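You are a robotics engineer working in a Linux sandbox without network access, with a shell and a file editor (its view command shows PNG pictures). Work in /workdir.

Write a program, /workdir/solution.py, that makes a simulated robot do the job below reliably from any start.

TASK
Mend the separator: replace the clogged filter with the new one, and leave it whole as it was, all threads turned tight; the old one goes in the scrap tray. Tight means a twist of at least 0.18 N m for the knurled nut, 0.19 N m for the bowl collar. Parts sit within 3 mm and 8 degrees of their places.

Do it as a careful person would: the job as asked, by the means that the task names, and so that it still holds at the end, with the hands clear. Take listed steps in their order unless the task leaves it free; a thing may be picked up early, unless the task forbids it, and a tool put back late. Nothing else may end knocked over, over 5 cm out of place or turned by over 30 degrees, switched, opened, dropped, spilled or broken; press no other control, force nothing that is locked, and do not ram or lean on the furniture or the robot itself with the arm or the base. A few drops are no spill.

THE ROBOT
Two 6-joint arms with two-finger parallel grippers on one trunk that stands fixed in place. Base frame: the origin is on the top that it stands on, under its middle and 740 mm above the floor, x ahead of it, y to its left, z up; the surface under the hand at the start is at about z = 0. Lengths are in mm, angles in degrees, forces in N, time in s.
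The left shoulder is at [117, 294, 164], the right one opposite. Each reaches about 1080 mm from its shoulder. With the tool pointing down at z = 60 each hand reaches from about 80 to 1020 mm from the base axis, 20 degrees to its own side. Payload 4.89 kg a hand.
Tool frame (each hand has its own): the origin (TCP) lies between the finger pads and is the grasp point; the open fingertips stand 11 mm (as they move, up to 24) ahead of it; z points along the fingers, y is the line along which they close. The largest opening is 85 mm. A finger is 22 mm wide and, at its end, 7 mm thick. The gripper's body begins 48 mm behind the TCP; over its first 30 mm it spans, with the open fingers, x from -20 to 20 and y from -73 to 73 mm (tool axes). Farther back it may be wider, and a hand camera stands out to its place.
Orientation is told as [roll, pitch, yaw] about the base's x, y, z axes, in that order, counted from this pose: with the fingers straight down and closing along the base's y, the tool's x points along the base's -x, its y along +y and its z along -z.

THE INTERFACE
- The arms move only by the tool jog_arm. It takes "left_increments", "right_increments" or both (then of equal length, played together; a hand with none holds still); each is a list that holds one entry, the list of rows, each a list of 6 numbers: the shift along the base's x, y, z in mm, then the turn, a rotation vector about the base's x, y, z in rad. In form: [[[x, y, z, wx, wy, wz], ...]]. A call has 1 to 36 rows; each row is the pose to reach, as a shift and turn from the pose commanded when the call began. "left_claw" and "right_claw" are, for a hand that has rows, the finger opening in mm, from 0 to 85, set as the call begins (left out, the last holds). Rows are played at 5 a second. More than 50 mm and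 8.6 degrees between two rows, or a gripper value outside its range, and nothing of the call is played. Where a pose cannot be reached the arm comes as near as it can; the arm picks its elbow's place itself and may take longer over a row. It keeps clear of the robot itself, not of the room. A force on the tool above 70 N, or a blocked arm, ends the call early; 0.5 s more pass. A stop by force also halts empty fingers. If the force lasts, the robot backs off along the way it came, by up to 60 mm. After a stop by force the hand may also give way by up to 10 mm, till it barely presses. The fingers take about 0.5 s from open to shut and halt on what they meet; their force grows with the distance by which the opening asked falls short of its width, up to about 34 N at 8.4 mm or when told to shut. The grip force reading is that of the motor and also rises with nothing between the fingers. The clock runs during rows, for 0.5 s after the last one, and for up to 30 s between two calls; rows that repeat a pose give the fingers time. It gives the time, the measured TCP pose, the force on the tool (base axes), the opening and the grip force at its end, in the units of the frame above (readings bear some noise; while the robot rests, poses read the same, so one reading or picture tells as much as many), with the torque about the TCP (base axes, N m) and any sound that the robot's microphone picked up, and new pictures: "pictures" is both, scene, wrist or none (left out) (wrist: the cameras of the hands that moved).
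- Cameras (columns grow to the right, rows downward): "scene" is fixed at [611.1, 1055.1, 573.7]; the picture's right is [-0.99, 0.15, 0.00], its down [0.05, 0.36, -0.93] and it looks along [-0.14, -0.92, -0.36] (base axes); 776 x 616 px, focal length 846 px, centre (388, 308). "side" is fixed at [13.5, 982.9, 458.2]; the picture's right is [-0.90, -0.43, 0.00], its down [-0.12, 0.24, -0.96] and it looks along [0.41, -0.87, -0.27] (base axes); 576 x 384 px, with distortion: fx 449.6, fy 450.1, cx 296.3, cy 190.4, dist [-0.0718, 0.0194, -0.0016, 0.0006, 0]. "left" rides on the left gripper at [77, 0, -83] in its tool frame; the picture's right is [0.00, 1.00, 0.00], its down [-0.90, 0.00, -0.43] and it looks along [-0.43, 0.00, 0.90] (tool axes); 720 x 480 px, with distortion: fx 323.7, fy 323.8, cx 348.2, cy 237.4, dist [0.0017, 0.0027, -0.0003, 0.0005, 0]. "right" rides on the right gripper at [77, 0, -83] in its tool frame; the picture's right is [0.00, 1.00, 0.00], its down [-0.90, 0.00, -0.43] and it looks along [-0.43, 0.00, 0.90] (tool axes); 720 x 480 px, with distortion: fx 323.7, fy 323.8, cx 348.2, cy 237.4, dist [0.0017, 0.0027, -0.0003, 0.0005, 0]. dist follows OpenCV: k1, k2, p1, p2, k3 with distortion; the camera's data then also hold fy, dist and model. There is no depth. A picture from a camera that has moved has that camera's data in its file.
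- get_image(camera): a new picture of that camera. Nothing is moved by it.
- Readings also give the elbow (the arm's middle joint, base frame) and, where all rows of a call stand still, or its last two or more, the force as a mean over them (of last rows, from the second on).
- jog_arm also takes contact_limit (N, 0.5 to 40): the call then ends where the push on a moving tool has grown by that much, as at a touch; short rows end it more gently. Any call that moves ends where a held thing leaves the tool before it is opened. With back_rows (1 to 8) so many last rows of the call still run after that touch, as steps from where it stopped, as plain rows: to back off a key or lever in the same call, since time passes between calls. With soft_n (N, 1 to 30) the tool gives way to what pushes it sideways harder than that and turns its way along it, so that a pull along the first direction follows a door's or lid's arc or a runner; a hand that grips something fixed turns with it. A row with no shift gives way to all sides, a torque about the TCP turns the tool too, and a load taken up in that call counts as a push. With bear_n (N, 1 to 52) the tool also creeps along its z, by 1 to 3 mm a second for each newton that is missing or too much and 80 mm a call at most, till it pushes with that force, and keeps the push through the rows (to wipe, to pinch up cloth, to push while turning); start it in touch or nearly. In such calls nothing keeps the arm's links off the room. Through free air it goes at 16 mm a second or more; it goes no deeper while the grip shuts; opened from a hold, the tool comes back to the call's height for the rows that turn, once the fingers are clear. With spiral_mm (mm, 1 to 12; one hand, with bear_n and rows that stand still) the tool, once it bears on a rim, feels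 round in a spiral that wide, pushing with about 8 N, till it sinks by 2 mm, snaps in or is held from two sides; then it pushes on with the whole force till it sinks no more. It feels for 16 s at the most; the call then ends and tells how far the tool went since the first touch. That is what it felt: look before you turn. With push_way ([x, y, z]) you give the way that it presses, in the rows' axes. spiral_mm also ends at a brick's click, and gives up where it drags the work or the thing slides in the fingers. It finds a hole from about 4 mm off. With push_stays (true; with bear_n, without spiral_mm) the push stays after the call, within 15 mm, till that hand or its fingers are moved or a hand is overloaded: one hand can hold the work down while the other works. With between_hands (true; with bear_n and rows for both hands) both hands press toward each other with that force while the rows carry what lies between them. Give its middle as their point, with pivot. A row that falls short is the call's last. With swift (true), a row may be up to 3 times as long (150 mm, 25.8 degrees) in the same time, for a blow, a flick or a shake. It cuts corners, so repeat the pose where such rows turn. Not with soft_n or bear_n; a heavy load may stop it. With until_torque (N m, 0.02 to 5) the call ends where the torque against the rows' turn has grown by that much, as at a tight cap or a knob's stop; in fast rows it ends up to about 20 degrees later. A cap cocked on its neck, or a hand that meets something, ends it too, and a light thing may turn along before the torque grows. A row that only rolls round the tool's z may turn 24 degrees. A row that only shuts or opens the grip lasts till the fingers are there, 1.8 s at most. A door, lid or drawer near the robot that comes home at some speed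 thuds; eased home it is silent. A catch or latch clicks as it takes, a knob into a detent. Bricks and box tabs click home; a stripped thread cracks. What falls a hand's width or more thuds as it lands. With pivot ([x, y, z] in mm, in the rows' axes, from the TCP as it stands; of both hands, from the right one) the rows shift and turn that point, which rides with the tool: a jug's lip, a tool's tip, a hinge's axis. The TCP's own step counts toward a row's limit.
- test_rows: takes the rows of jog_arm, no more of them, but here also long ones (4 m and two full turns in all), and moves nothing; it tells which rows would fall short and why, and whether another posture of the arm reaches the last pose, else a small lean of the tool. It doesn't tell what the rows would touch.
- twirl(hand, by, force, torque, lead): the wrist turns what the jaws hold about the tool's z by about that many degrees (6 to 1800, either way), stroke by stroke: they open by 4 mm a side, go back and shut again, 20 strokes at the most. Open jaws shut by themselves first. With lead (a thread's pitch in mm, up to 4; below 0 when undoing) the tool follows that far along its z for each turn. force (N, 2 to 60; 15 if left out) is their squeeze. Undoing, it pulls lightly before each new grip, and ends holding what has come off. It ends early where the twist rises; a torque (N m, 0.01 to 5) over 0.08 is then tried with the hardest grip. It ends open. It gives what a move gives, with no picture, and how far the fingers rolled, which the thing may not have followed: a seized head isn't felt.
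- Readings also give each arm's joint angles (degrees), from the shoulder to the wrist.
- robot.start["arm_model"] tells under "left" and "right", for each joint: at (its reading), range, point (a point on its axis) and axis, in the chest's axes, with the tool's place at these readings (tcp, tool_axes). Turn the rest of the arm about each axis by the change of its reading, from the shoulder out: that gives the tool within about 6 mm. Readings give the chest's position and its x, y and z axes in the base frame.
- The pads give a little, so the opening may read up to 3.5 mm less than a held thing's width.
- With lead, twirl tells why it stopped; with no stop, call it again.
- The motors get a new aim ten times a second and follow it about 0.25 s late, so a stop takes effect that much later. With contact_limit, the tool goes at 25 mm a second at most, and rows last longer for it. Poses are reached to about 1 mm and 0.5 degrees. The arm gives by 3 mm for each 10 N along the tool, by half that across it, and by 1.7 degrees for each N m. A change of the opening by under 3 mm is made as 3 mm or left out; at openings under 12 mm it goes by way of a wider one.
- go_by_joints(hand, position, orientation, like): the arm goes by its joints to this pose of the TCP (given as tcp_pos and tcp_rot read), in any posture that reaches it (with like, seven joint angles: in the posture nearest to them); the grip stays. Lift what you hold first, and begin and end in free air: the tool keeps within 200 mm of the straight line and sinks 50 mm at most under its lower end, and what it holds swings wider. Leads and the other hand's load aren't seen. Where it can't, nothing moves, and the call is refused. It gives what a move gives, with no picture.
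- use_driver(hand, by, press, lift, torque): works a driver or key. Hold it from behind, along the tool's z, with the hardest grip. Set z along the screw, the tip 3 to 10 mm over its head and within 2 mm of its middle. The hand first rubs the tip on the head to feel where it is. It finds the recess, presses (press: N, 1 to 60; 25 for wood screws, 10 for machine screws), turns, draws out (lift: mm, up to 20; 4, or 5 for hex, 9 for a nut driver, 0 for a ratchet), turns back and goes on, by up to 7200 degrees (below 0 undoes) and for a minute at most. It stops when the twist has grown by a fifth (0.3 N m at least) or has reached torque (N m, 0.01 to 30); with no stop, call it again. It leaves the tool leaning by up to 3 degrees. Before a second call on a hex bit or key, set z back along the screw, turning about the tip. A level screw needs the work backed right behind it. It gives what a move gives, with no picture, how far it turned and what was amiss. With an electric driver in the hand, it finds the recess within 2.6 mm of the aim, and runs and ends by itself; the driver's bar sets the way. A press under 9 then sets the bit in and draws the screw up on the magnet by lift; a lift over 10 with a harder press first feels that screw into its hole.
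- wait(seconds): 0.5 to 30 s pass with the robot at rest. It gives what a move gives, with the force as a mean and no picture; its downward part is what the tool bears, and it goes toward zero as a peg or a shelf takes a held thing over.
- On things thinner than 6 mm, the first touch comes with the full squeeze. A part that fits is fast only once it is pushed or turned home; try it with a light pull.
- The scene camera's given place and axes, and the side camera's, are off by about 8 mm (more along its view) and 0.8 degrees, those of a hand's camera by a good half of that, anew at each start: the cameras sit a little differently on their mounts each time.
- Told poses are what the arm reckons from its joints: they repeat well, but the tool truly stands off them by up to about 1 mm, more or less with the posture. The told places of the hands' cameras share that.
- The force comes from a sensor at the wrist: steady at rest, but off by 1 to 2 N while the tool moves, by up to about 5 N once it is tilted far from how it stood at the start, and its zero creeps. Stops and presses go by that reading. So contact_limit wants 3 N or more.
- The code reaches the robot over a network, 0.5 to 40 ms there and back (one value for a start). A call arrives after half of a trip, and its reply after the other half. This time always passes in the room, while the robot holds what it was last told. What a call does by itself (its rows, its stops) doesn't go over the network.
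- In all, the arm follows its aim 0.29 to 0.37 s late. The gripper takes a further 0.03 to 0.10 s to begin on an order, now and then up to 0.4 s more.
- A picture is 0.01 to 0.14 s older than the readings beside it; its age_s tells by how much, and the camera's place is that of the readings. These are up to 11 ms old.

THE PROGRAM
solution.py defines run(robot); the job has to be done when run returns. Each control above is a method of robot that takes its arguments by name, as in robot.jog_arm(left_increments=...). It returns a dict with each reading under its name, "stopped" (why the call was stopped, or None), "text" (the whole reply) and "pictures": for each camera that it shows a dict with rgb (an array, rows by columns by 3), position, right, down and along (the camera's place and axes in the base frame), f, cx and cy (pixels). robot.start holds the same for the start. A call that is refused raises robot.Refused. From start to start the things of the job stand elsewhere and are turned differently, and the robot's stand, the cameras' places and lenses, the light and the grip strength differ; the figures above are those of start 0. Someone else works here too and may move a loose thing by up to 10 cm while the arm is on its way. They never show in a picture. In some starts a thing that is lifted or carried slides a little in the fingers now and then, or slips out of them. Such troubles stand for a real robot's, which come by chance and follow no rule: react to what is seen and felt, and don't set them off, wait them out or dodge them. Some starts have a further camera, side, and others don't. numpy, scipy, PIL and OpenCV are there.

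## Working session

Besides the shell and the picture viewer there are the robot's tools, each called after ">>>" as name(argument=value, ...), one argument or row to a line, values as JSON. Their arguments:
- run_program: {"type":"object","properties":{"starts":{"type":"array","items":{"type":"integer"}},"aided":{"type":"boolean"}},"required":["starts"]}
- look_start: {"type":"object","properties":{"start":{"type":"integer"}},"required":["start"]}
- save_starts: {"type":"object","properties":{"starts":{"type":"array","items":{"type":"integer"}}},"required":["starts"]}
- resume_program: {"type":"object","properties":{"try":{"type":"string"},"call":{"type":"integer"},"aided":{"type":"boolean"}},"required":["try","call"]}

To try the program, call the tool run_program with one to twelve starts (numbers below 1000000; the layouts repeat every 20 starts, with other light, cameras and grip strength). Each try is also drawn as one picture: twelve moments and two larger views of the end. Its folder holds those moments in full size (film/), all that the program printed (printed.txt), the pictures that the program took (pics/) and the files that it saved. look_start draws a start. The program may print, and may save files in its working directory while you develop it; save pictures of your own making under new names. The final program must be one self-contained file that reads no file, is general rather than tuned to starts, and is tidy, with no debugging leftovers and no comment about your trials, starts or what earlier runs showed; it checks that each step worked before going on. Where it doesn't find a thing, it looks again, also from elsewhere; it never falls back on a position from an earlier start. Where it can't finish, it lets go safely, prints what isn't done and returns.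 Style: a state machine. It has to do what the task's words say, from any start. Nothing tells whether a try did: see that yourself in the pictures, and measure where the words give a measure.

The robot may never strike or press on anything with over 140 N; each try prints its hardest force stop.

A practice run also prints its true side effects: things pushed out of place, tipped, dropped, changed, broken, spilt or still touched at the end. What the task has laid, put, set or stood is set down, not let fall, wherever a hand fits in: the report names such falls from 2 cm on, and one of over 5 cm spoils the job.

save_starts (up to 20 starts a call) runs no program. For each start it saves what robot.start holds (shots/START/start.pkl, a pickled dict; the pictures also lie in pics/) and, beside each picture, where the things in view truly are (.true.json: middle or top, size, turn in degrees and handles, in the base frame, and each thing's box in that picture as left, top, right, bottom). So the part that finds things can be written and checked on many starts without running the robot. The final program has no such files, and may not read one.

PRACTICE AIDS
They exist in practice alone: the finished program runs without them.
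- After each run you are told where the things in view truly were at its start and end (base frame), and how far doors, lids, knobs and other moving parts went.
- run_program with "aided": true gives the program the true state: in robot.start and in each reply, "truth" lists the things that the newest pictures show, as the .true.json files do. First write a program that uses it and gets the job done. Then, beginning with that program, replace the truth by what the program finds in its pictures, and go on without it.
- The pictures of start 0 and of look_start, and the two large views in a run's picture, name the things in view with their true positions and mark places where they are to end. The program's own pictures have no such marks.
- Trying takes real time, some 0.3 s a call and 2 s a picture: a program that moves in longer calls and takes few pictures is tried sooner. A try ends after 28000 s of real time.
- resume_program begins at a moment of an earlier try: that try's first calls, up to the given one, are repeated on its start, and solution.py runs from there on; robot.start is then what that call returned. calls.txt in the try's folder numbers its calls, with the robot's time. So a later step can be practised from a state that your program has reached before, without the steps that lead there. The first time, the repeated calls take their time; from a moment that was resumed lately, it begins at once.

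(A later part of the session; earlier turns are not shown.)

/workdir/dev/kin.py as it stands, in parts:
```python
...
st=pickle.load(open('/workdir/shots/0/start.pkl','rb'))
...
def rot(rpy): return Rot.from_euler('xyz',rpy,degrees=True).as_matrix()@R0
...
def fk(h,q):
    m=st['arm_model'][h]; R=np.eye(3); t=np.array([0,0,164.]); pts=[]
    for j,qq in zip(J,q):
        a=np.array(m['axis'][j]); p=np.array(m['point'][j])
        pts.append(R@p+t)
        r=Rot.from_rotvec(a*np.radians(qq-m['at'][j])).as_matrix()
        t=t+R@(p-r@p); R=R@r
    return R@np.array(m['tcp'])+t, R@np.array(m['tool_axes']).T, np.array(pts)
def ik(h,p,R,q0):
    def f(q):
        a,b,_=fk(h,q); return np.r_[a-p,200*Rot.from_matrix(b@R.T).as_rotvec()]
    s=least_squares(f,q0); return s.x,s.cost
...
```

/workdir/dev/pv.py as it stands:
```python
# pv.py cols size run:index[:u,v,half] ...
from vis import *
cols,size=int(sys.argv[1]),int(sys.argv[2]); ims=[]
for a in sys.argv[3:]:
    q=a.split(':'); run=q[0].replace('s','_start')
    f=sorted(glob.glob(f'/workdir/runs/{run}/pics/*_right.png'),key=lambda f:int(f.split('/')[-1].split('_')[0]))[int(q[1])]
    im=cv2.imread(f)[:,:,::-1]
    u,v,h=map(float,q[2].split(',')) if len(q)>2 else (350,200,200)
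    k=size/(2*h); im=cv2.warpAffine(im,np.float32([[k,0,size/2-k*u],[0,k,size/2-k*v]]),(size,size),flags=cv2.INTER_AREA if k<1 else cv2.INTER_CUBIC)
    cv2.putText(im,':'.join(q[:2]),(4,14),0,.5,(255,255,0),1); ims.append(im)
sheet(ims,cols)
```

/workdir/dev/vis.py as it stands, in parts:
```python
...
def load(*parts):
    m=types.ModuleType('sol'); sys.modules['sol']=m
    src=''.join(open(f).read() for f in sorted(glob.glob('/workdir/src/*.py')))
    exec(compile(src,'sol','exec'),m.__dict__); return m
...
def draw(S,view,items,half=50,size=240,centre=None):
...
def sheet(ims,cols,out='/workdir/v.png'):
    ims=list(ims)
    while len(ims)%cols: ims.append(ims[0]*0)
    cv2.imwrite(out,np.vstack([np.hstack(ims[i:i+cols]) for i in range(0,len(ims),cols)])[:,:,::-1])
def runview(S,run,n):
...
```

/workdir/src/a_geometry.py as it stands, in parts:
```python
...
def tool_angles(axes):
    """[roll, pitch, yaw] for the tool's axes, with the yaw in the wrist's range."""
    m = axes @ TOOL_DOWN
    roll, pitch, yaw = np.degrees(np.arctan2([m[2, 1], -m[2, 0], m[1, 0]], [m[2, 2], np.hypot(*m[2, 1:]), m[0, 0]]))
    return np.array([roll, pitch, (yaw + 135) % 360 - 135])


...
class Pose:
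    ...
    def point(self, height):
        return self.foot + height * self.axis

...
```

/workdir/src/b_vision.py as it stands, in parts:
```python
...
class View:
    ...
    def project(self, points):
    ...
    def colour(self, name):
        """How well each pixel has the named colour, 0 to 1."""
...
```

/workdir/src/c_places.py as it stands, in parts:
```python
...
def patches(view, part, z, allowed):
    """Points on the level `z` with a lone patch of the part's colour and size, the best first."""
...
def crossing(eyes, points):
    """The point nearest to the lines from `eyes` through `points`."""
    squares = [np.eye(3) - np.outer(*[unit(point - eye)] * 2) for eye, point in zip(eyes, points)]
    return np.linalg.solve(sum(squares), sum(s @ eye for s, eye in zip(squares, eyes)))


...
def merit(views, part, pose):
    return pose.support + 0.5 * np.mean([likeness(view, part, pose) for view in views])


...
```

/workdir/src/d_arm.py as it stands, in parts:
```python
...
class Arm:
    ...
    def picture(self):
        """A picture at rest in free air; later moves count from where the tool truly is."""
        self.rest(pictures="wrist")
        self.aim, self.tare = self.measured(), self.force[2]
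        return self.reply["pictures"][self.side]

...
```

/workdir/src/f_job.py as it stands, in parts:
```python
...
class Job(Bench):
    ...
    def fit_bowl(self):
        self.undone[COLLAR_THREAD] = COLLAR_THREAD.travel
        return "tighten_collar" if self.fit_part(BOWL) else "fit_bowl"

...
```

View /workdir/v.png

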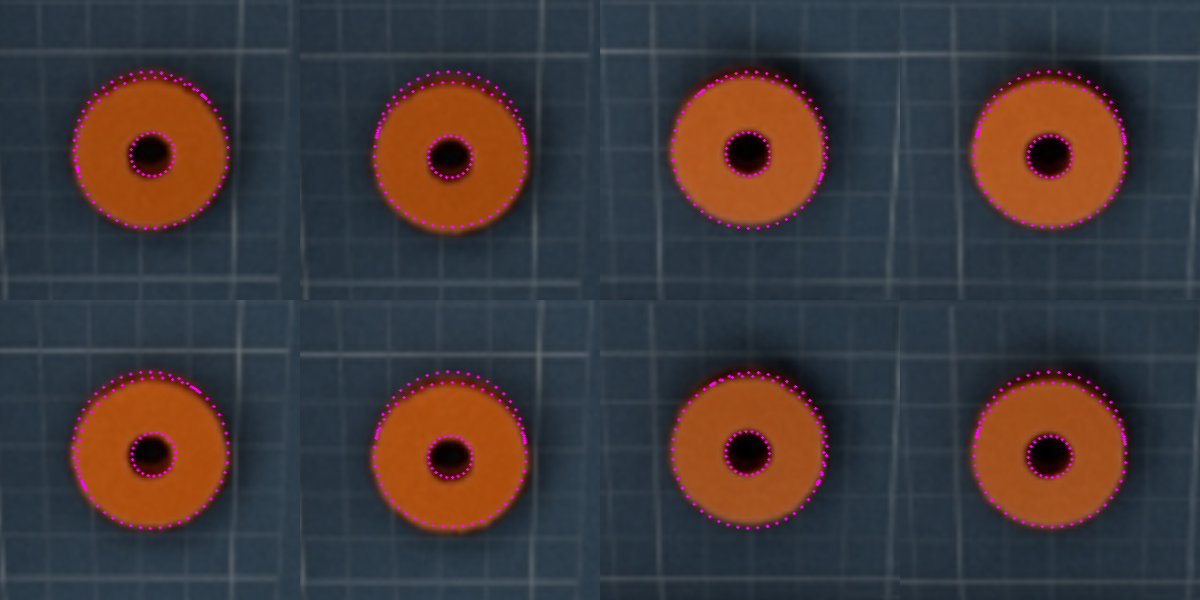

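```bash
cd /workdir && for s in 4 17 5 1 7; do echo "--- $s"; awk '/DROP bowl/{f=1} f' runs/017_start$s/log.txt | grep -v "T bowl collar" | cut -c1-170 | head -17; done; echo --- 2;  awk '/DROP bowl/{f=1} f' runs/017_start2/log.txt | cut -c1-170 | head -14
```

```text
--- 4
78/9    DROP bowl [-28.2 100.4]
79/9    ! 171.4  heard: thud [322.7, 151.7, 207.0] [0.3, 0.0, -0.3] 56.8
79/9 == find_dropped 171.4
84/10    T separator bowl ([317.0, 205.0, 54.0], 0) yaw -89.0 tcp [338.8, 94.4, 255.0]
86/11    on_stem (bowl) -> None 
86/11 == remove_bowl 185.8
94/14    examine (bowl [326.  126.   92.8]) -> None 
100/16    examine (bowl [326.   64.   92.8]) -> None 
106/18    examine (bowl [316.  204.   92.8]) -> None 
114/21    examine (bowl [338.   54.   92.8]) -> None 
120/23    examine (bowl [316.  202.   92.8]) -> None 
127/24    examine (bowl [  6.  -42.   92.8]) -> None 
136/27    examine (bowl [338.  136.   92.8]) -> None 
142/29    examine (bowl [318.  204.   92.8]) -> None 
148/31    examine (bowl [462.  238.   92.8]) -> None 
157/34    examine (bowl [352.  126.   92.8]) -> None 
164/36    examine (bowl [352.   64.   92.8]) -> None 
--- 17
76/8    DROP bowl [18.8 82. ]
77/8    ! 170.8  heard: thud [399.0, 82.7, 206.9] [-0.4, 0.5, 0.0] 56.8
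77/8 == find_dropped 170.8
82/9    T separator bowl ([396.0, 195.0, 31.0], 97) yaw 161.0 tcp [389.7, 45.2, 255.1]
84/10    on_stem (bowl) -> None 
84/10 == remove_bowl 185.4
92/13    examine (bowl [378.   14.   92.8]) -> None 
98/15    examine (bowl [380.   74.   92.8]) -> None 
104/17    examine (bowl [330.  -96.   92.8]) -> None 
112/20    examine (bowl [390.    6.   92.8]) -> None 
118/22    examine (bowl [390.   72.   92.8]) -> None 
124/24    examine (bowl [544.  108.   92.8]) -> None 
132/27    examine (bowl [390.   84.   92.8]) -> None 
138/29    examine (bowl [390.   18.   92.8]) -> None 
144/31    examine (bowl [346.  -84.   92.8]) -> None 
152/34    examine (bowl [400.   14.   92.8]) -> None 
158/36    examine (bowl [400.   74.   92.8]) -> None 
--- 5
78/9    DROP bowl [ -6.1 -55.4]
79/9    ! 178.2  heard: thud [377.9, -54.5, 207.5] [-0.1, 0.8, -0.6] 56.8
79/9 == find_dropped 178.2
84/10    T separator bowl ([367.0, -88.0, 32.0], 98) yaw 24.0 tcp [389.0, 45.2, 255.7]
86/11    on_stem (bowl) -> None 
86/11 == remove_bowl 192.8
94/14    examine (bowl [378.   14.   92.8]) -> None 
100/16    examine (bowl [378.   78.   92.8]) -> None 
106/18    examine (bowl [544.  -12.   92.8]) -> None 
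114/21    examine (bowl [388.    4.   92.8]) -> None 
120/23    examine (bowl [318.  -16.   92.8]) -> None 
126/25    examine (bowl [390.   72.   92.8]) -> None 
134/28    examine (bowl [388.   84.   92.8]) -> None 
140/30    examine (bowl [388.   18.   92.8]) -> None 
146/32    examine (bowl [510.  180.   92.8]) -> None 
154/35    examine (bowl [398.   14.   92.8]) -> P([384.3 -70.7  44.3] t98.1 ax[ 3.6 56.6] s0.50) 
158/36    ! 343.6 touch [380.2, -28.7, 56.3] [1.0, -0.1, -0.4] 48.8
--- 1
78/9    DROP bowl [-17.1 -21.1]
79/9 == find_dropped 169.4
84/10    T separator bowl ([253.0, 19.0, 44.0], 138) yaw -50.0 tcp [340.4, 95.2, 254.7]
86/11    on_stem (bowl) -> None 
86/11 == remove_bowl 183.5
94/14    examine (bowl [328.  126.   92.8]) -> None 
100/16    examine (bowl [328.   64.   92.8]) -> None 
106/18    examine (bowl [244.  -46.   92.8]) -> None 
114/21    examine (bowl [340.   56.   92.8]) -> None 
120/23    examine (bowl [340.  122.   92.8]) -> None 
127/24    examine (bowl [ 14.  -38.   92.8]) -> None 
135/27    examine (bowl [338.  136.   92.8]) -> None 
141/29    examine (bowl [338.   68.   92.8]) -> None 
147/31    examine (bowl [258.  -32.   92.8]) -> None 
156/34    examine (bowl [350.  126.   92.8]) -> None 
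162/36    examine (bowl [350.   64.   92.8]) -> None 
168/38    examine (bowl [274.  -46.   92.8]) -> None 
--- 7
76/8    DROP bowl [5.6 0.6]
77/8 == find_dropped 172.7
82/9    T separator bowl ([369.0, 33.0, 38.0], 119) yaw -134.0 tcp [289.7, 44.4, 255.7]
84/10    on_stem (bowl) -> None 
84/10 == remove_bowl 187.4
92/13    examine (bowl [278.   14.   92.8]) -> None 
98/15    examine (bowl [278.   76.   92.8]) -> None 
104/17    examine (bowl [198.   30.   92.8]) -> None 
112/20    examine (bowl [290.    4.   92.8]) -> None 
118/22    examine (bowl [290.   72.   92.8]) -> None 
124/24    examine (bowl [212.   18.   92.8]) -> None 
132/27    examine (bowl [290.   84.   92.8]) -> None 
138/29    examine (bowl [290.   16.   92.8]) -> None 
144/31    examine (bowl [210.   50.   92.8]) -> None 
153/34    examine (bowl [302.   76.   92.8]) -> None 
159/36    examine (bowl [302.   14.   92.8]) -> None 
165/38    examine (bowl [226.   36.   92.8]) -> None 
--- 2
412/68    DROP bowl [ -45.5 -113.2]
413/68    ! 822.8  heard: thud [309.5, 24.4, 207.0] [-0.2, -0.1, 0.8] 56.8
413/68 == find_dropped 822.8
418/69    T separator bowl ([297.0, -13.0, 54.0], 0) yaw -90.0 tcp [338.1, 95.6, 255.2]
418/69    T bowl collar ([297.0, -13.0, 18.0], 0) yaw 30.0 tcp [338.1, 95.6, 255.2]
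420/70    on_stem (bowl) -> None 
420/70 == fit_bowl 837.1
428/73    examine (bowl [328.  126.   92.8]) -> None 
434/75    examine (bowl [328.   64.   92.8]) -> None 
440/77    examine (bowl [296.  -12.   92.8]) -> None 
448/80    examine (bowl [338.   56.   92.8]) -> None 
454/82    examine (bowl [338.  122.   92.8]) -> None 
460/84    examine (bowl [298.  -14.   92.8]) -> None 
469/87    examine (bowl [338.  136.   92.8]) -> None 
```

```bash
cd /workdir/dev && python3 pv.py 4 375 017s4:17:350,200,160 017s4:18:350,200,160 017s2:76:350,200,160 017s2:77:350,200,160 017s17:11:350,190,160 017s5:12:350,190,160 017s1:12:350,190,160 017s7:11:350,190,160
```

```text
(no output)
```

View /workdir/v.png

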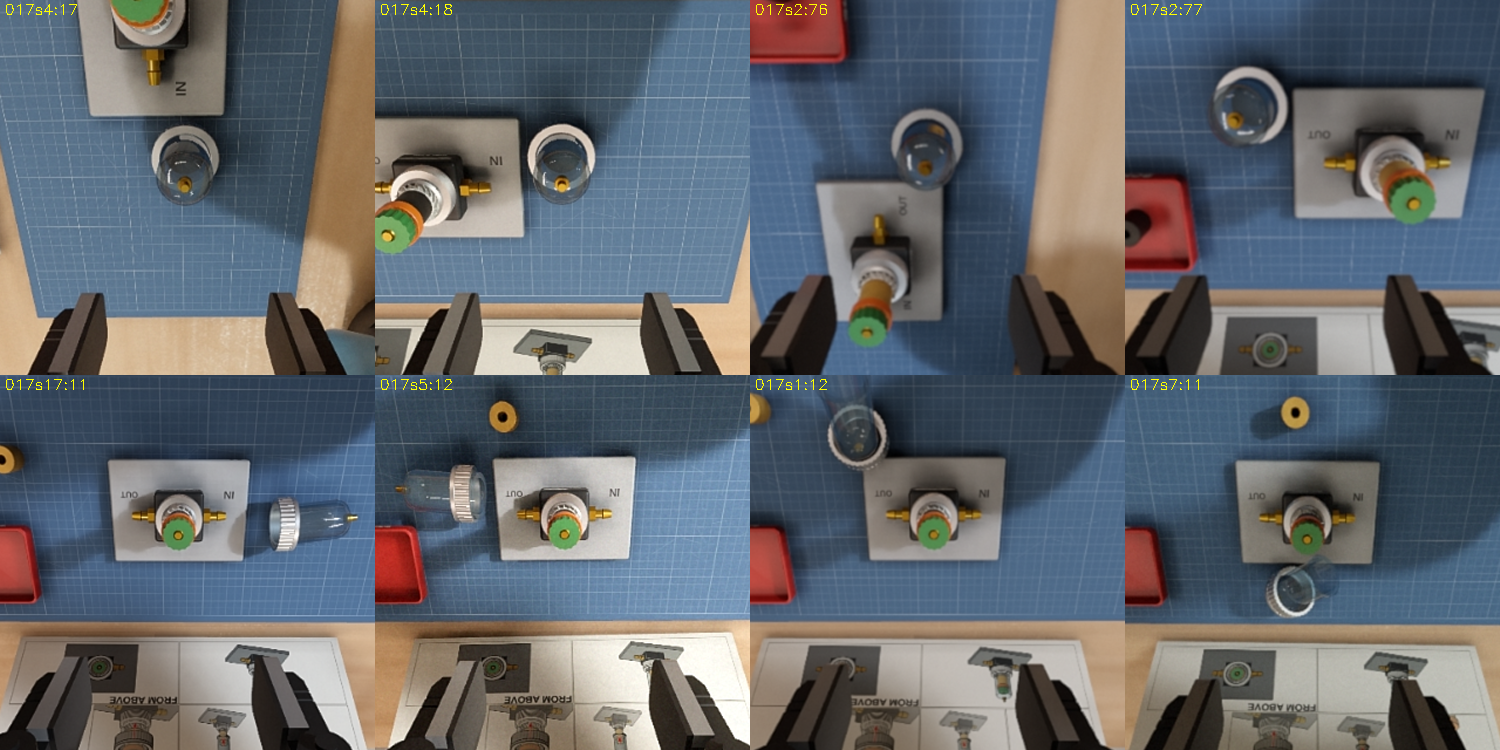

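```bash
cd /workdir/dev && cat > t12.py <<'E'
from vis import *
S=load()
np.set_printoptions(precision=2,suppress=True,linewidth=170)
ims=[]
for run,idx,pt in (('017_start4',(17,18),(316,204,92.8)),('017_start2',(76,77),(296,-12,92.8))):
    V=[runview(S,run,n) for n in idx]; point=np.array(pt); pts=[]
    for v in V:
        f=S.patches(v,S.BOWL,point[2],np.linalg.norm(S.PLAN-point[:2],axis=-1)<55); print(f); point=f[0]; pts.append(point)
    print(S.crossing([v.eye for v in V],pts))
    p=S.fit_bowl(V,np.array(pt)); print(p,S.merit(V,S.BOWL,p))
    for v in V: ims+= [draw(S,v,[(S.STOOD_BOWL,p)],half=60,size=300)]
sheet(ims,4)
E
python3 t12.py
```

```text
[array([316. , 204. ,  92.8])]
[array([318. , 150. ,  92.8]), array([316. , 204. ,  92.8])]
[304.85 172.03 164.78]
Pose(foot=array([315.79, 204.4 ,   7.35]), axis=array([0.01, 0.  , 1.  ]), support=0.7797128558158875) 1.231967568397522
[array([330. ,  30. ,  92.8]), array([298. , -14. ,  92.8]), array([290. , -38. ,  92.8])]
[array([324. ,  56. ,  92.8]), array([296. , -12. ,  92.8]), array([328. ,  84. ,  92.8])]
[341.12  61.61  27.23]
Pose(foot=array([297.33, -12.46,   8.78]), axis=array([-0.  , -0.01,  1.  ]), support=0.6850778460502625) 1.0872129946947098
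```

```bash
cd /workdir && p(){ echo "--- $1"; awk -v c="$2" 'index($0,c)==1{f=1} f' runs/017_start$1/log.txt | cut -c1-200 | head -$3; }; p 5 360/82 22; p 13 387/81 16; p 1 312/69 16; p 17 576/139 16
```

```text
--- 5
360/82    DROP baffle disc [-80.6 -42.2]
361/82 == find_dropped 753.6
366/83    T baffle disc ([315.0, 69.0, 24.0], 90) yaw 92.0 tcp [389.5, 44.9, 173.2]
368/84    on_stem (baffle disc) -> None 
368/84 == remove_baffle 767.8
376/87    examine (baffle disc [314.  70.  13.]) -> P([317.8  69.4  24.8] t88.6 ax[-57.3  -1.7] s0.79) 
379/87    TROUBLE the right arm cannot reach a pose
379/87 == back_off 789.6
381/87    TROUBLE the right arm cannot reach a pose
381/87 == back_off 792.0
383/87    TROUBLE the right arm cannot reach a pose
383/87 == back_off 794.4
385/87    TROUBLE the right arm cannot reach a pose
385/87 == back_off 796.9
387/87    TROUBLE the right arm cannot reach a pose
387/87 == back_off 799.1
389/87    TROUBLE the right arm cannot reach a pose
389/87 == give_up 801.3
389/87 == back_off 801.3
391/87    TROUBLE the right arm cannot reach a pose
--- 13
387/81    DROP new filter [-20.5 -96.2]
388/81    ! 715.0  heard: thud [329.4, 43.9, 171.8] [0.4, -0.8, 0.0] 40.8
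388/81 == find_dropped 715.0
393/82    T new filter ([349.0, -4.0, 21.0], 90) yaw -102.0 tcp [340.8, 95.4, 191.7]
395/83    on_stem (new filter) -> None 
395/83 == fit_filter 728.6
403/86    examine (new filter [348.   -4.   22.5]) -> P([335.6  -1.2  21.7] t87.5 ax[ 56. -12.] s0.81) 
407/87    ! 750.0 touch [335.2, -5.2, 41.0] [0.1, -0.4, 0.8] 32.6
408/87    close_in (new filter P([333.8  -1.4  21.7] t87.5 ax[ 56. -12.] s0.78) G([335.8  -4.9  39.4  18.4 -35.2 -22.3] c23)) -> True w25.2 P([-10.1   0.   30.1] t123.8 ax[47.6 -0. ] s0.00)
413/88    T new filter ([240.0, -11.0, 159.0], 126) yaw -64.0 tcp [239.9, -12.4, 183.5]
415/89    T new filter ([240.0, 33.0, 47.0], 178) yaw -74.0 tcp [240.3, 12.0, 59.2]
415/89    check_grip (view) -> None [-10.1   0.   30.1]
417/89    ! 767.8 touch [239.6, 12.7, 34.9] [-0.9, 1.3, 0.7] 25.2
419/89    TROUBLE the right arm cannot reach a pose
419/89 == back_off 770.4
421/89    TROUBLE the right arm cannot reach a pose
--- 1
312/69    DROP knurled nut [3.5 2.3]
313/69    ! 643.5  heard: thud [305.0, 72.1, 164.9] [0.5, 1.1, 0.3] 41.9
313/69 == find_dropped 643.5
318/70    T separator bowl ([253.0, 19.0, 43.0], 136) yaw -52.0 tcp [339.1, 94.8, 177.0]
318/70    T knurled nut ([378.0, 110.0, 36.0], 127) yaw -153.0 tcp [339.1, 94.8, 177.0]
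320/71    on_stem (knurled nut) -> None 
320/71 == remove_nut 657.2
328/74    examine (knurled nut [386.  112.   14.5]) -> P([373.1 109.5  33.1] t52.8 ax[45.6  2.3] s0.91) 
333/75    close_in (knurled nut P([373.3 109.4  33.1] t52.8 ax[45.6  2.3] s0.89) G([387.4 110.1  52.6   0.   22.8   2.8] c8)) -> True w26.1 P([ 4.7  0.  23.7] t149.9 ax[-28.7  -0. ] s0.00)
334/75    TROUBLE there is no room for the knurled nut
334/75 == back_off 683.2
334/75    TROUBLE there is no room for the knurled nut
334/75 == back_off 683.2
334/75    TROUBLE there is no room for the knurled nut
334/75 == back_off 683.2
334/75    TROUBLE there is no room for the knurled nut
--- 17
576/139    DROP new filter [96.7 -8.8]
577/139    ! 1074.1  heard: thud [530.7, 32.4, 172.3] [-1.0, -0.5, 0.1] 40.7
577/139 == find_dropped 1074.1
582/140    T new filter ([456.0, -111.0, 21.0], 90) yaw 94.0 tcp [389.3, 45.3, 191.7]
582/140    T work board ([390.0, 45.0, 4.0], 0) yaw -90.0 tcp [389.3, 45.3, 191.7]
584/141    on_stem (new filter) -> None 
584/141 == fit_filter 1088.5
592/144    examine (new filter [ 456.  -112.    22.5]) -> P([ 441.3 -112.    21.5] t89.3 ax[57.1  4.1] s0.78) 
598/145    T work board ([365.0, -290.0, -319.0], 0) yaw -90.0 tcp [416.0, -113.5, 65.9]
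599/145    ! 1109.7 touch [441.4, -112.4, 36.0] [-0.3, 0.1, -0.3] 40.7
600/145    close_in (new filter P([ 440.5 -112.2   21.5] t89.3 ax[57.1  4.1] s0.90) G([ 442.4 -112.1   34.5    0.   -40.7    4.1] c13)) -> True w28.0 P([-10.2   0.   29.6] t130.1 ax[43.8 -0. ] s0.00)
604/146    T new filter ([486.0, 92.0, 160.0], 131) yaw 147.0 tcp [487.5, 92.7, 182.5]
604/146    T clogged filter ([549.0, 113.0, 150.0], 41) yaw -22.0 tcp [487.5, 92.7, 182.5]
604/146    T scrap tray ([549.0, 87.0, 163.0], 41) yaw 0.0 tcp [487.5, 92.7, 182.5]
604/146    T work board ([390.0, 45.0, 4.0], 0) yaw -90.0 tcp [487.5, 92.7, 182.5]
606/147    T new filter ([487.0, 46.0, 47.0], 179) yaw 136.0 tcp [488.0, 64.2, 61.9]
```

```bash
cd /workdir && ls runs/017_start13; sed -n '416,422p' runs/017_start13/calls.txt | cut -c1-330; sed -n '378,382p' runs/017_start5/calls.txt | cut -c1-330; cat dev/kin.py | head -60; python3 - <<'E'
import pickle,glob
f=sorted(glob.glob('/workdir/shots/*/start.pkl'))[0]; d=pickle.load(open(f,'rb')); 
import pprint; pprint.pprint(d['arm_model']['right'],width=200,compact=True)
E
```

```text
calls.txt
film
film.png
log.txt
pics
printed.txt
solution.py
416 766.1 s jog_arm
417 767.8 s jog_arm
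418 769.2 s jog_arm
419 770.4 s jog_arm
420 771.8 s jog_arm
421 772.6 s jog_arm
422 774.1 s jog_arm
378 781.9 s test_rows
379 789.6 s jog_arm
380 791.1 s jog_arm
381 792.0 s jog_arm
382 793.5 s jog_arm
import numpy as np, pickle
from scipy.spatial.transform import Rotation as Rot
from scipy.optimize import least_squares
st=pickle.load(open('/workdir/shots/0/start.pkl','rb'))
R0=np.diag([-1.,1.,-1.])
def rot(rpy): return Rot.from_euler('xyz',rpy,degrees=True).as_matrix()@R0
J=[0,1,3,4,5,6]
def fk(h,q):
    m=st['arm_model'][h]; R=np.eye(3); t=np.array([0,0,164.]); pts=[]
    for j,qq in zip(J,q):
        a=np.array(m['axis'][j]); p=np.array(m['point'][j])
        pts.append(R@p+t)
        r=Rot.from_rotvec(a*np.radians(qq-m['at'][j])).as_matrix()
        t=t+R@(p-r@p); R=R@r
    return R@np.array(m['tcp'])+t, R@np.array(m['tool_axes']).T, np.array(pts)
def ik(h,p,R,q0):
    def f(q):
        a,b,_=fk(h,q); return np.r_[a-p,200*Rot.from_matrix(b@R.T).as_rotvec()]
    s=least_squares(f,q0); return s.x,s.cost
if __name__=='__main__':
  for h in ['right']:
    for c in [(290,-5),(290,145),(390,-5),(390,145)]:
        print(h,c)
        q0,_=ik(h,np.array([*c,70.]),rot([0,-45,60]),[st['arm_model'][h]['at'][j] for j in J])
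        for psis in (range(60,-61,-30),range(90,181,30)):
          q=q0
          for psi in psis:
            q,cost=ik(h,np.array([*c,70.]),rot([0,-45,psi]),q)
            print('  ',psi,q.round(),round(cost,2),fk(h,q)[2][2:].round().astype(int).tolist())
{'at': [38.94, 5.37, 0.0, 83.03, 88.42, 89.84, 39.04],
 'axis': [[0.0, 0.0, 1.0], [-0.6285, 0.7778, 0.0], [0.0, 0.0, 0.0], [-0.6285, 0.7778, 0.0], [0.6285, -0.7778, 0.0], [-0.7778, -0.6285, -0.0005], [-0.0014, 0.0025, -1.0]],
 'point': [[60.0, -420.0, 0.0], [-26.7, -312.7, 0.0], [-26.7, -312.7, 0.0], [86.5, -389.6, 423.2], [391.3, -143.3, 434.2], [311.5, -44.5, 434.2], [389.1, 18.6, 334.2]],
 'range': [[-170.0, 170.0], [-95.0, 112.0], [0.0, 0.0], [2.0, 164.0], [-66.0, 273.0], [-170.0, 170.0], [-175.0, 175.0]],
 'slides': [False, False, False, False, False, False, False],
 'tcp': [388.9, 19.0, 192.2],
 'tool_axes': [[-1.0, 0.0017, 0.0014], [0.0017, 1.0, 0.0025], [-0.0014, 0.0025, -1.0]]}
```

```bash
cd /workdir/dev && cat > t13.py <<'E'
from kin import *
np.set_printoptions(precision=0,suppress=True,linewidth=170)
h='right'
def path(poses):
    q=[st['arm_model'][h]['at'][j] for j in J]; last=np.array([389,19,356,0,0,0.])
    for p in poses:
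        p=np.array(p,float)
        for k in np.linspace(0,1,12)[1:]:
            x=last+(p-last)*k; q,c=ik(h,x[:3],rot(x[3:]),q)
        last=p; print(p,q,round(c,2),fk(h,q)[2][2:].round().astype(int).tolist())
path([(240,-11,183,0,0,-90),(240,12,59,0,56,-90),(240,12,35,0,56,-90),(240,-23,58,0,56,-90),(240,-46,74,0,56,-90)])
print()
for yaw in (0,90,-90,180): path([(315,69,180,0,0,yaw),(315,69,60,0,50,yaw)])
E
python3 t13.py; cat > t14.py <<'E'
from vis import *
S=load(); np.set_printoptions(precision=1,suppress=True,linewidth=170)
for n in (86,87):
    v=runview(S,'017_start5',n); print(v.tcp,S.tool_angles(v.tool_axes))
E
python3 t14.py; cat ../runs/017_start5/printed.txt | tail -12 | cut -c1-300; ls ../runs/017_start5/film
```

```text
[240. -11. 183.   0.   0. -90.] [ 49.  -4. 119. 115.  90. 139.] 0.0 [[35, -438, 588], [270, -170, 425], [174, -86, 425], [240, -11, 325]]
[240.  12.  59.   0.  56. -90.] [ 25.  30. 155. 217.  41. 130.] 0.0 [[251, -324, 532], [217, -340, 141], [163, -224, 141], [240, -106, 138]]
[240.  12.  35.   0.  56. -90.] [ 25.  38. 155. 224.  41. 130.] 0.0 [[293, -304, 500], [217, -340, 117], [163, -224, 117], [240, -106, 114]]
[240. -23.  58.   0.  56. -90.] [ 17.  28. 161. 212.  38. 119.] 0.0 [[246, -355, 541], [190, -372, 153], [153, -251, 153], [240, -141, 137]]
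[240. -46.  74.   0.  56. -90.] [ 11.  16. 164. 197.  36. 110.] 0.0 [[172, -390, 573], [171, -390, 181], [146, -266, 181], [240, -164, 153]]

[315.  69. 180.   0.   0.   0.] [ 48.  10. 104. 114.  90.  48.] 0.0 [[106, -358, 582], [344, -90, 422], [249, -6, 422], [315, 69, 322]]
[315.  69.  60.   0.  50.   0.] [36. 36. 89. 81. 63. 25.] 0.0 [[257, -267, 508], [517, -76, 285], [442, 26, 285], [424, 69, 151]]
[315.  69. 180.   0.   0.  90.] [ 48.  10. 104. 114.  90. -42.] 0.0 [[106, -358, 582], [344, -90, 422], [249, -6, 422], [315, 69, 322]]
[315.  69.  60.   0.  50.  90.] [ 59.  44.  75.  73. 114. -21.] 0.0 [[207, -166, 472], [387, 128, 287], [279, 195, 287], [315, 178, 151]]
[315.  69. 180.   0.   0. -90.] [ 48.  10. 104. 114.  90. 138.] 0.0 [[106, -358, 582], [344, -90, 422], [249, -6, 422], [315, 69, 322]]
[315.  69.  60.   0.  50. -90.] [ 30.  27. 139. 197.  49. 132.] 0.0 [[221, -318, 544], [305, -269, 164], [241, -160, 164], [315, -40, 151]]
[315.  69. 180.   0.   0. 180.] [  48.   10.  104.  114.   90. -132.] 0.0 [[106, -358, 582], [344, -90, 422], [249, -6, 422], [315, 69, 322]]
[315.  69.  60.   0.  50. 180.] [  66.   31.  124.  181.  134. -125.] 0.0 [[143, -216, 528], [209, -65, 172], [93, -13, 172], [206, 69, 151]]
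[313.9  70.2 170.2] [ 0.   0.1 90.1]
[314.4  71.9 170.5] [-0.1  0.2  0.1]
In remove_nut: the hand has no room at the knurled nut
In remove_nut: the hand has no room at the knurled nut
In remove_baffle: let go on purpose
In remove_baffle: the right arm cannot reach a pose
In back_off: the right arm cannot reach a pose
In back_off: the right arm cannot reach a pose
In back_off: the right arm cannot reach a pose
In back_off: the right arm cannot reach a pose
In back_off: the right arm cannot reach a pose
While letting go: the right arm cannot reach a pose
While letting go: the right arm cannot reach a pose
Not done: remove baffle, scrap filter, fit filter, fit baffle, fit nut, tighten nut, fit bowl, tighten collar, inspect
00_0s.png
01_43s.png
02_64s.png
03_96s.png
04_140s.png
05_184s.png
06_258s.png
07_329s.png
08_453s.png
09_624s.png
10_694s.png
11_806s.png
```

```bash
cd /workdir && p(){ echo "--- $1"; awk -v c="$2" 'index($0,c)==1{f=1} f' runs/017_start$1/log.txt | cut -c1-190 | head -$3; }; p 0 78/9 22 | tail -15; p 15 264/52 16; grep "scrap tray" runs/017_start15/log.txt | cut -c1-150; grep "T separator leaflet" runs/017_start17/log.txt | cut -c1-150
```

```text
94/14    examine (bowl [278.  114.   92.8]) -> None 
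100/16    examine (bowl [278.  176.   92.8]) -> None 
106/18    examine (bowl [168.  176.   92.8]) -> P([162.2  98.   36.2] t90.1 ax[ 0.2 57.3] s0.76) 
145/19    close_in (bowl P([160.3 100.1  36.2] t90.1 ax[ 0.2 57.3] s0.63) G([160.5 145.7  50.1   0.   -0.1 -90.2] c23)) -> True w40.6 P([-45.5   0.   14.1] t90.1 ax[57.3 -0. ] s0.00)
157/20    T separator bowl ([359.0, 337.0, 198.0], 96) yaw 158.0 tcp [359.1, 335.8, 217.0]
157/20    T bowl collar ([386.0, 364.0, 201.0], 93) yaw 133.0 tcp [359.1, 335.8, 217.0]
159/21    T separator bowl ([329.0, 306.0, 51.0], 97) yaw 159.0 tcp [328.1, 304.4, 69.4]
159/21    T bowl collar ([355.0, 333.0, 54.0], 94) yaw 132.0 tcp [328.1, 304.4, 69.4]
159/21    check_grip (view) -> None [-45.5   0.   14.1]
161/21    ! 256.9 touch [328.0, 303.9, 50.1] [-1.1, 0.6, 2.0] 40.6
164/22    T separator bowl ([329.0, 305.0, 31.0], 97) yaw 159.0 tcp [327.8, 304.0, 129.7]
164/22    T bowl collar ([356.0, 333.0, 36.0], 90) yaw 136.0 tcp [327.8, 304.0, 129.7]
164/22    lower ([328. 304.   8.] 45.00) -> True 
164/22 == undo_nut 261.8
166/23    centre_on_hub () -> view [290.3 145.4]
--- 15
264/52    DROP baffle disc [55.5 61.3]
265/52    ! 571.1  heard: thud [475.8, 139.3, 166.3] [-1.8, 0.5, 0.1] 45.6
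265/52 == find_dropped 571.1
270/53    T baffle disc ([479.0, 106.0, 13.0], 180) yaw -100.0 tcp [390.5, 44.6, 172.7]
272/54    on_stem (baffle disc) -> None 
272/54 == remove_baffle 585.4
281/55    examine (baffle disc [240. 242.  13.]) -> None 
284/56    examine (baffle disc [238. 178.  13.]) -> None 
287/57    examine (baffle disc [238. 112.  13.]) -> None 
292/59    examine (baffle disc [ 540. -104.   13.]) -> None 
298/61    examine (baffle disc [ 52. -48.  13.]) -> None 
304/63    examine (baffle disc [  84. -104.   13.]) -> None 
309/65    examine (baffle disc [ 70. 192.  13.]) -> None 
315/67    examine (baffle disc [ 52. -40.  13.]) -> None 
322/68    examine (baffle disc [232. 192.  13.]) -> None 
327/70    examine (baffle disc [540. -44.  13.]) -> None 
6/2    T scrap tray ([450.0, -175.0, 19.0], 0) yaw -90.0 tcp [388.3, 39.7, 269.8]
454/99    T scrap tray ([450.0, -178.0, 19.0], 0) yaw -90.0 tcp [390.6, 44.6, 192.2]
485/107    T scrap tray ([452.0, -186.0, 19.0], 0) yaw -91.0 tcp [448.2, -107.6, 160.6]
500/110    T scrap tray ([476.0, -167.0, 19.0], 0) yaw -62.0 tcp [453.2, -114.1, 161.5]
606/147    T separator leaflet ([693.0, 45.0, 133.0], 0) yaw -90.0 tcp [488.0, 64.2, 61.9]
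661/164    T separator leaflet ([695.0, 45.0, 133.0], 0) yaw -90.0 tcp [341.5, -56.5, 182.8]
```

```bash
cd /workdir/dev && cat > t15.py <<'E'
from vis import *
S=load(); np.set_printoptions(precision=2,suppress=True,linewidth=170)
import glob
fs=sorted(glob.glob('/workdir/runs/017_start15/pics/*_right.png'),key=lambda f:int(f.split('/')[-1].split('_')[0]))
ims=[]
for n in (55,):
    v=runview(S,'017_start15',n); print(v.tcp)
    u=v.project(np.array([479,106,17.])); print(u,v.hsv[int(u[1])+4,int(u[0])+4])
    for p in ((240,242,0),(238,178,0)):
        u=v.project(np.array(p,float)); print(u,v.hsv[int(u[1]),int(u[0])])
    ims+=[v.picture['rgb'],np.dstack([(v.colour(c)*255).astype(np.uint8) for c in ('orange','bronze','soot')])]
sheet(ims,2)
E
python3 t15.py
```

```text
[389.06  44.77 360.77]
[388.02 213.22] [41.6   0.5   0.99]
[514.31  14.79] [28.71  0.45  0.79]
[459.28  13.05] [29.01  0.46  0.81]
```

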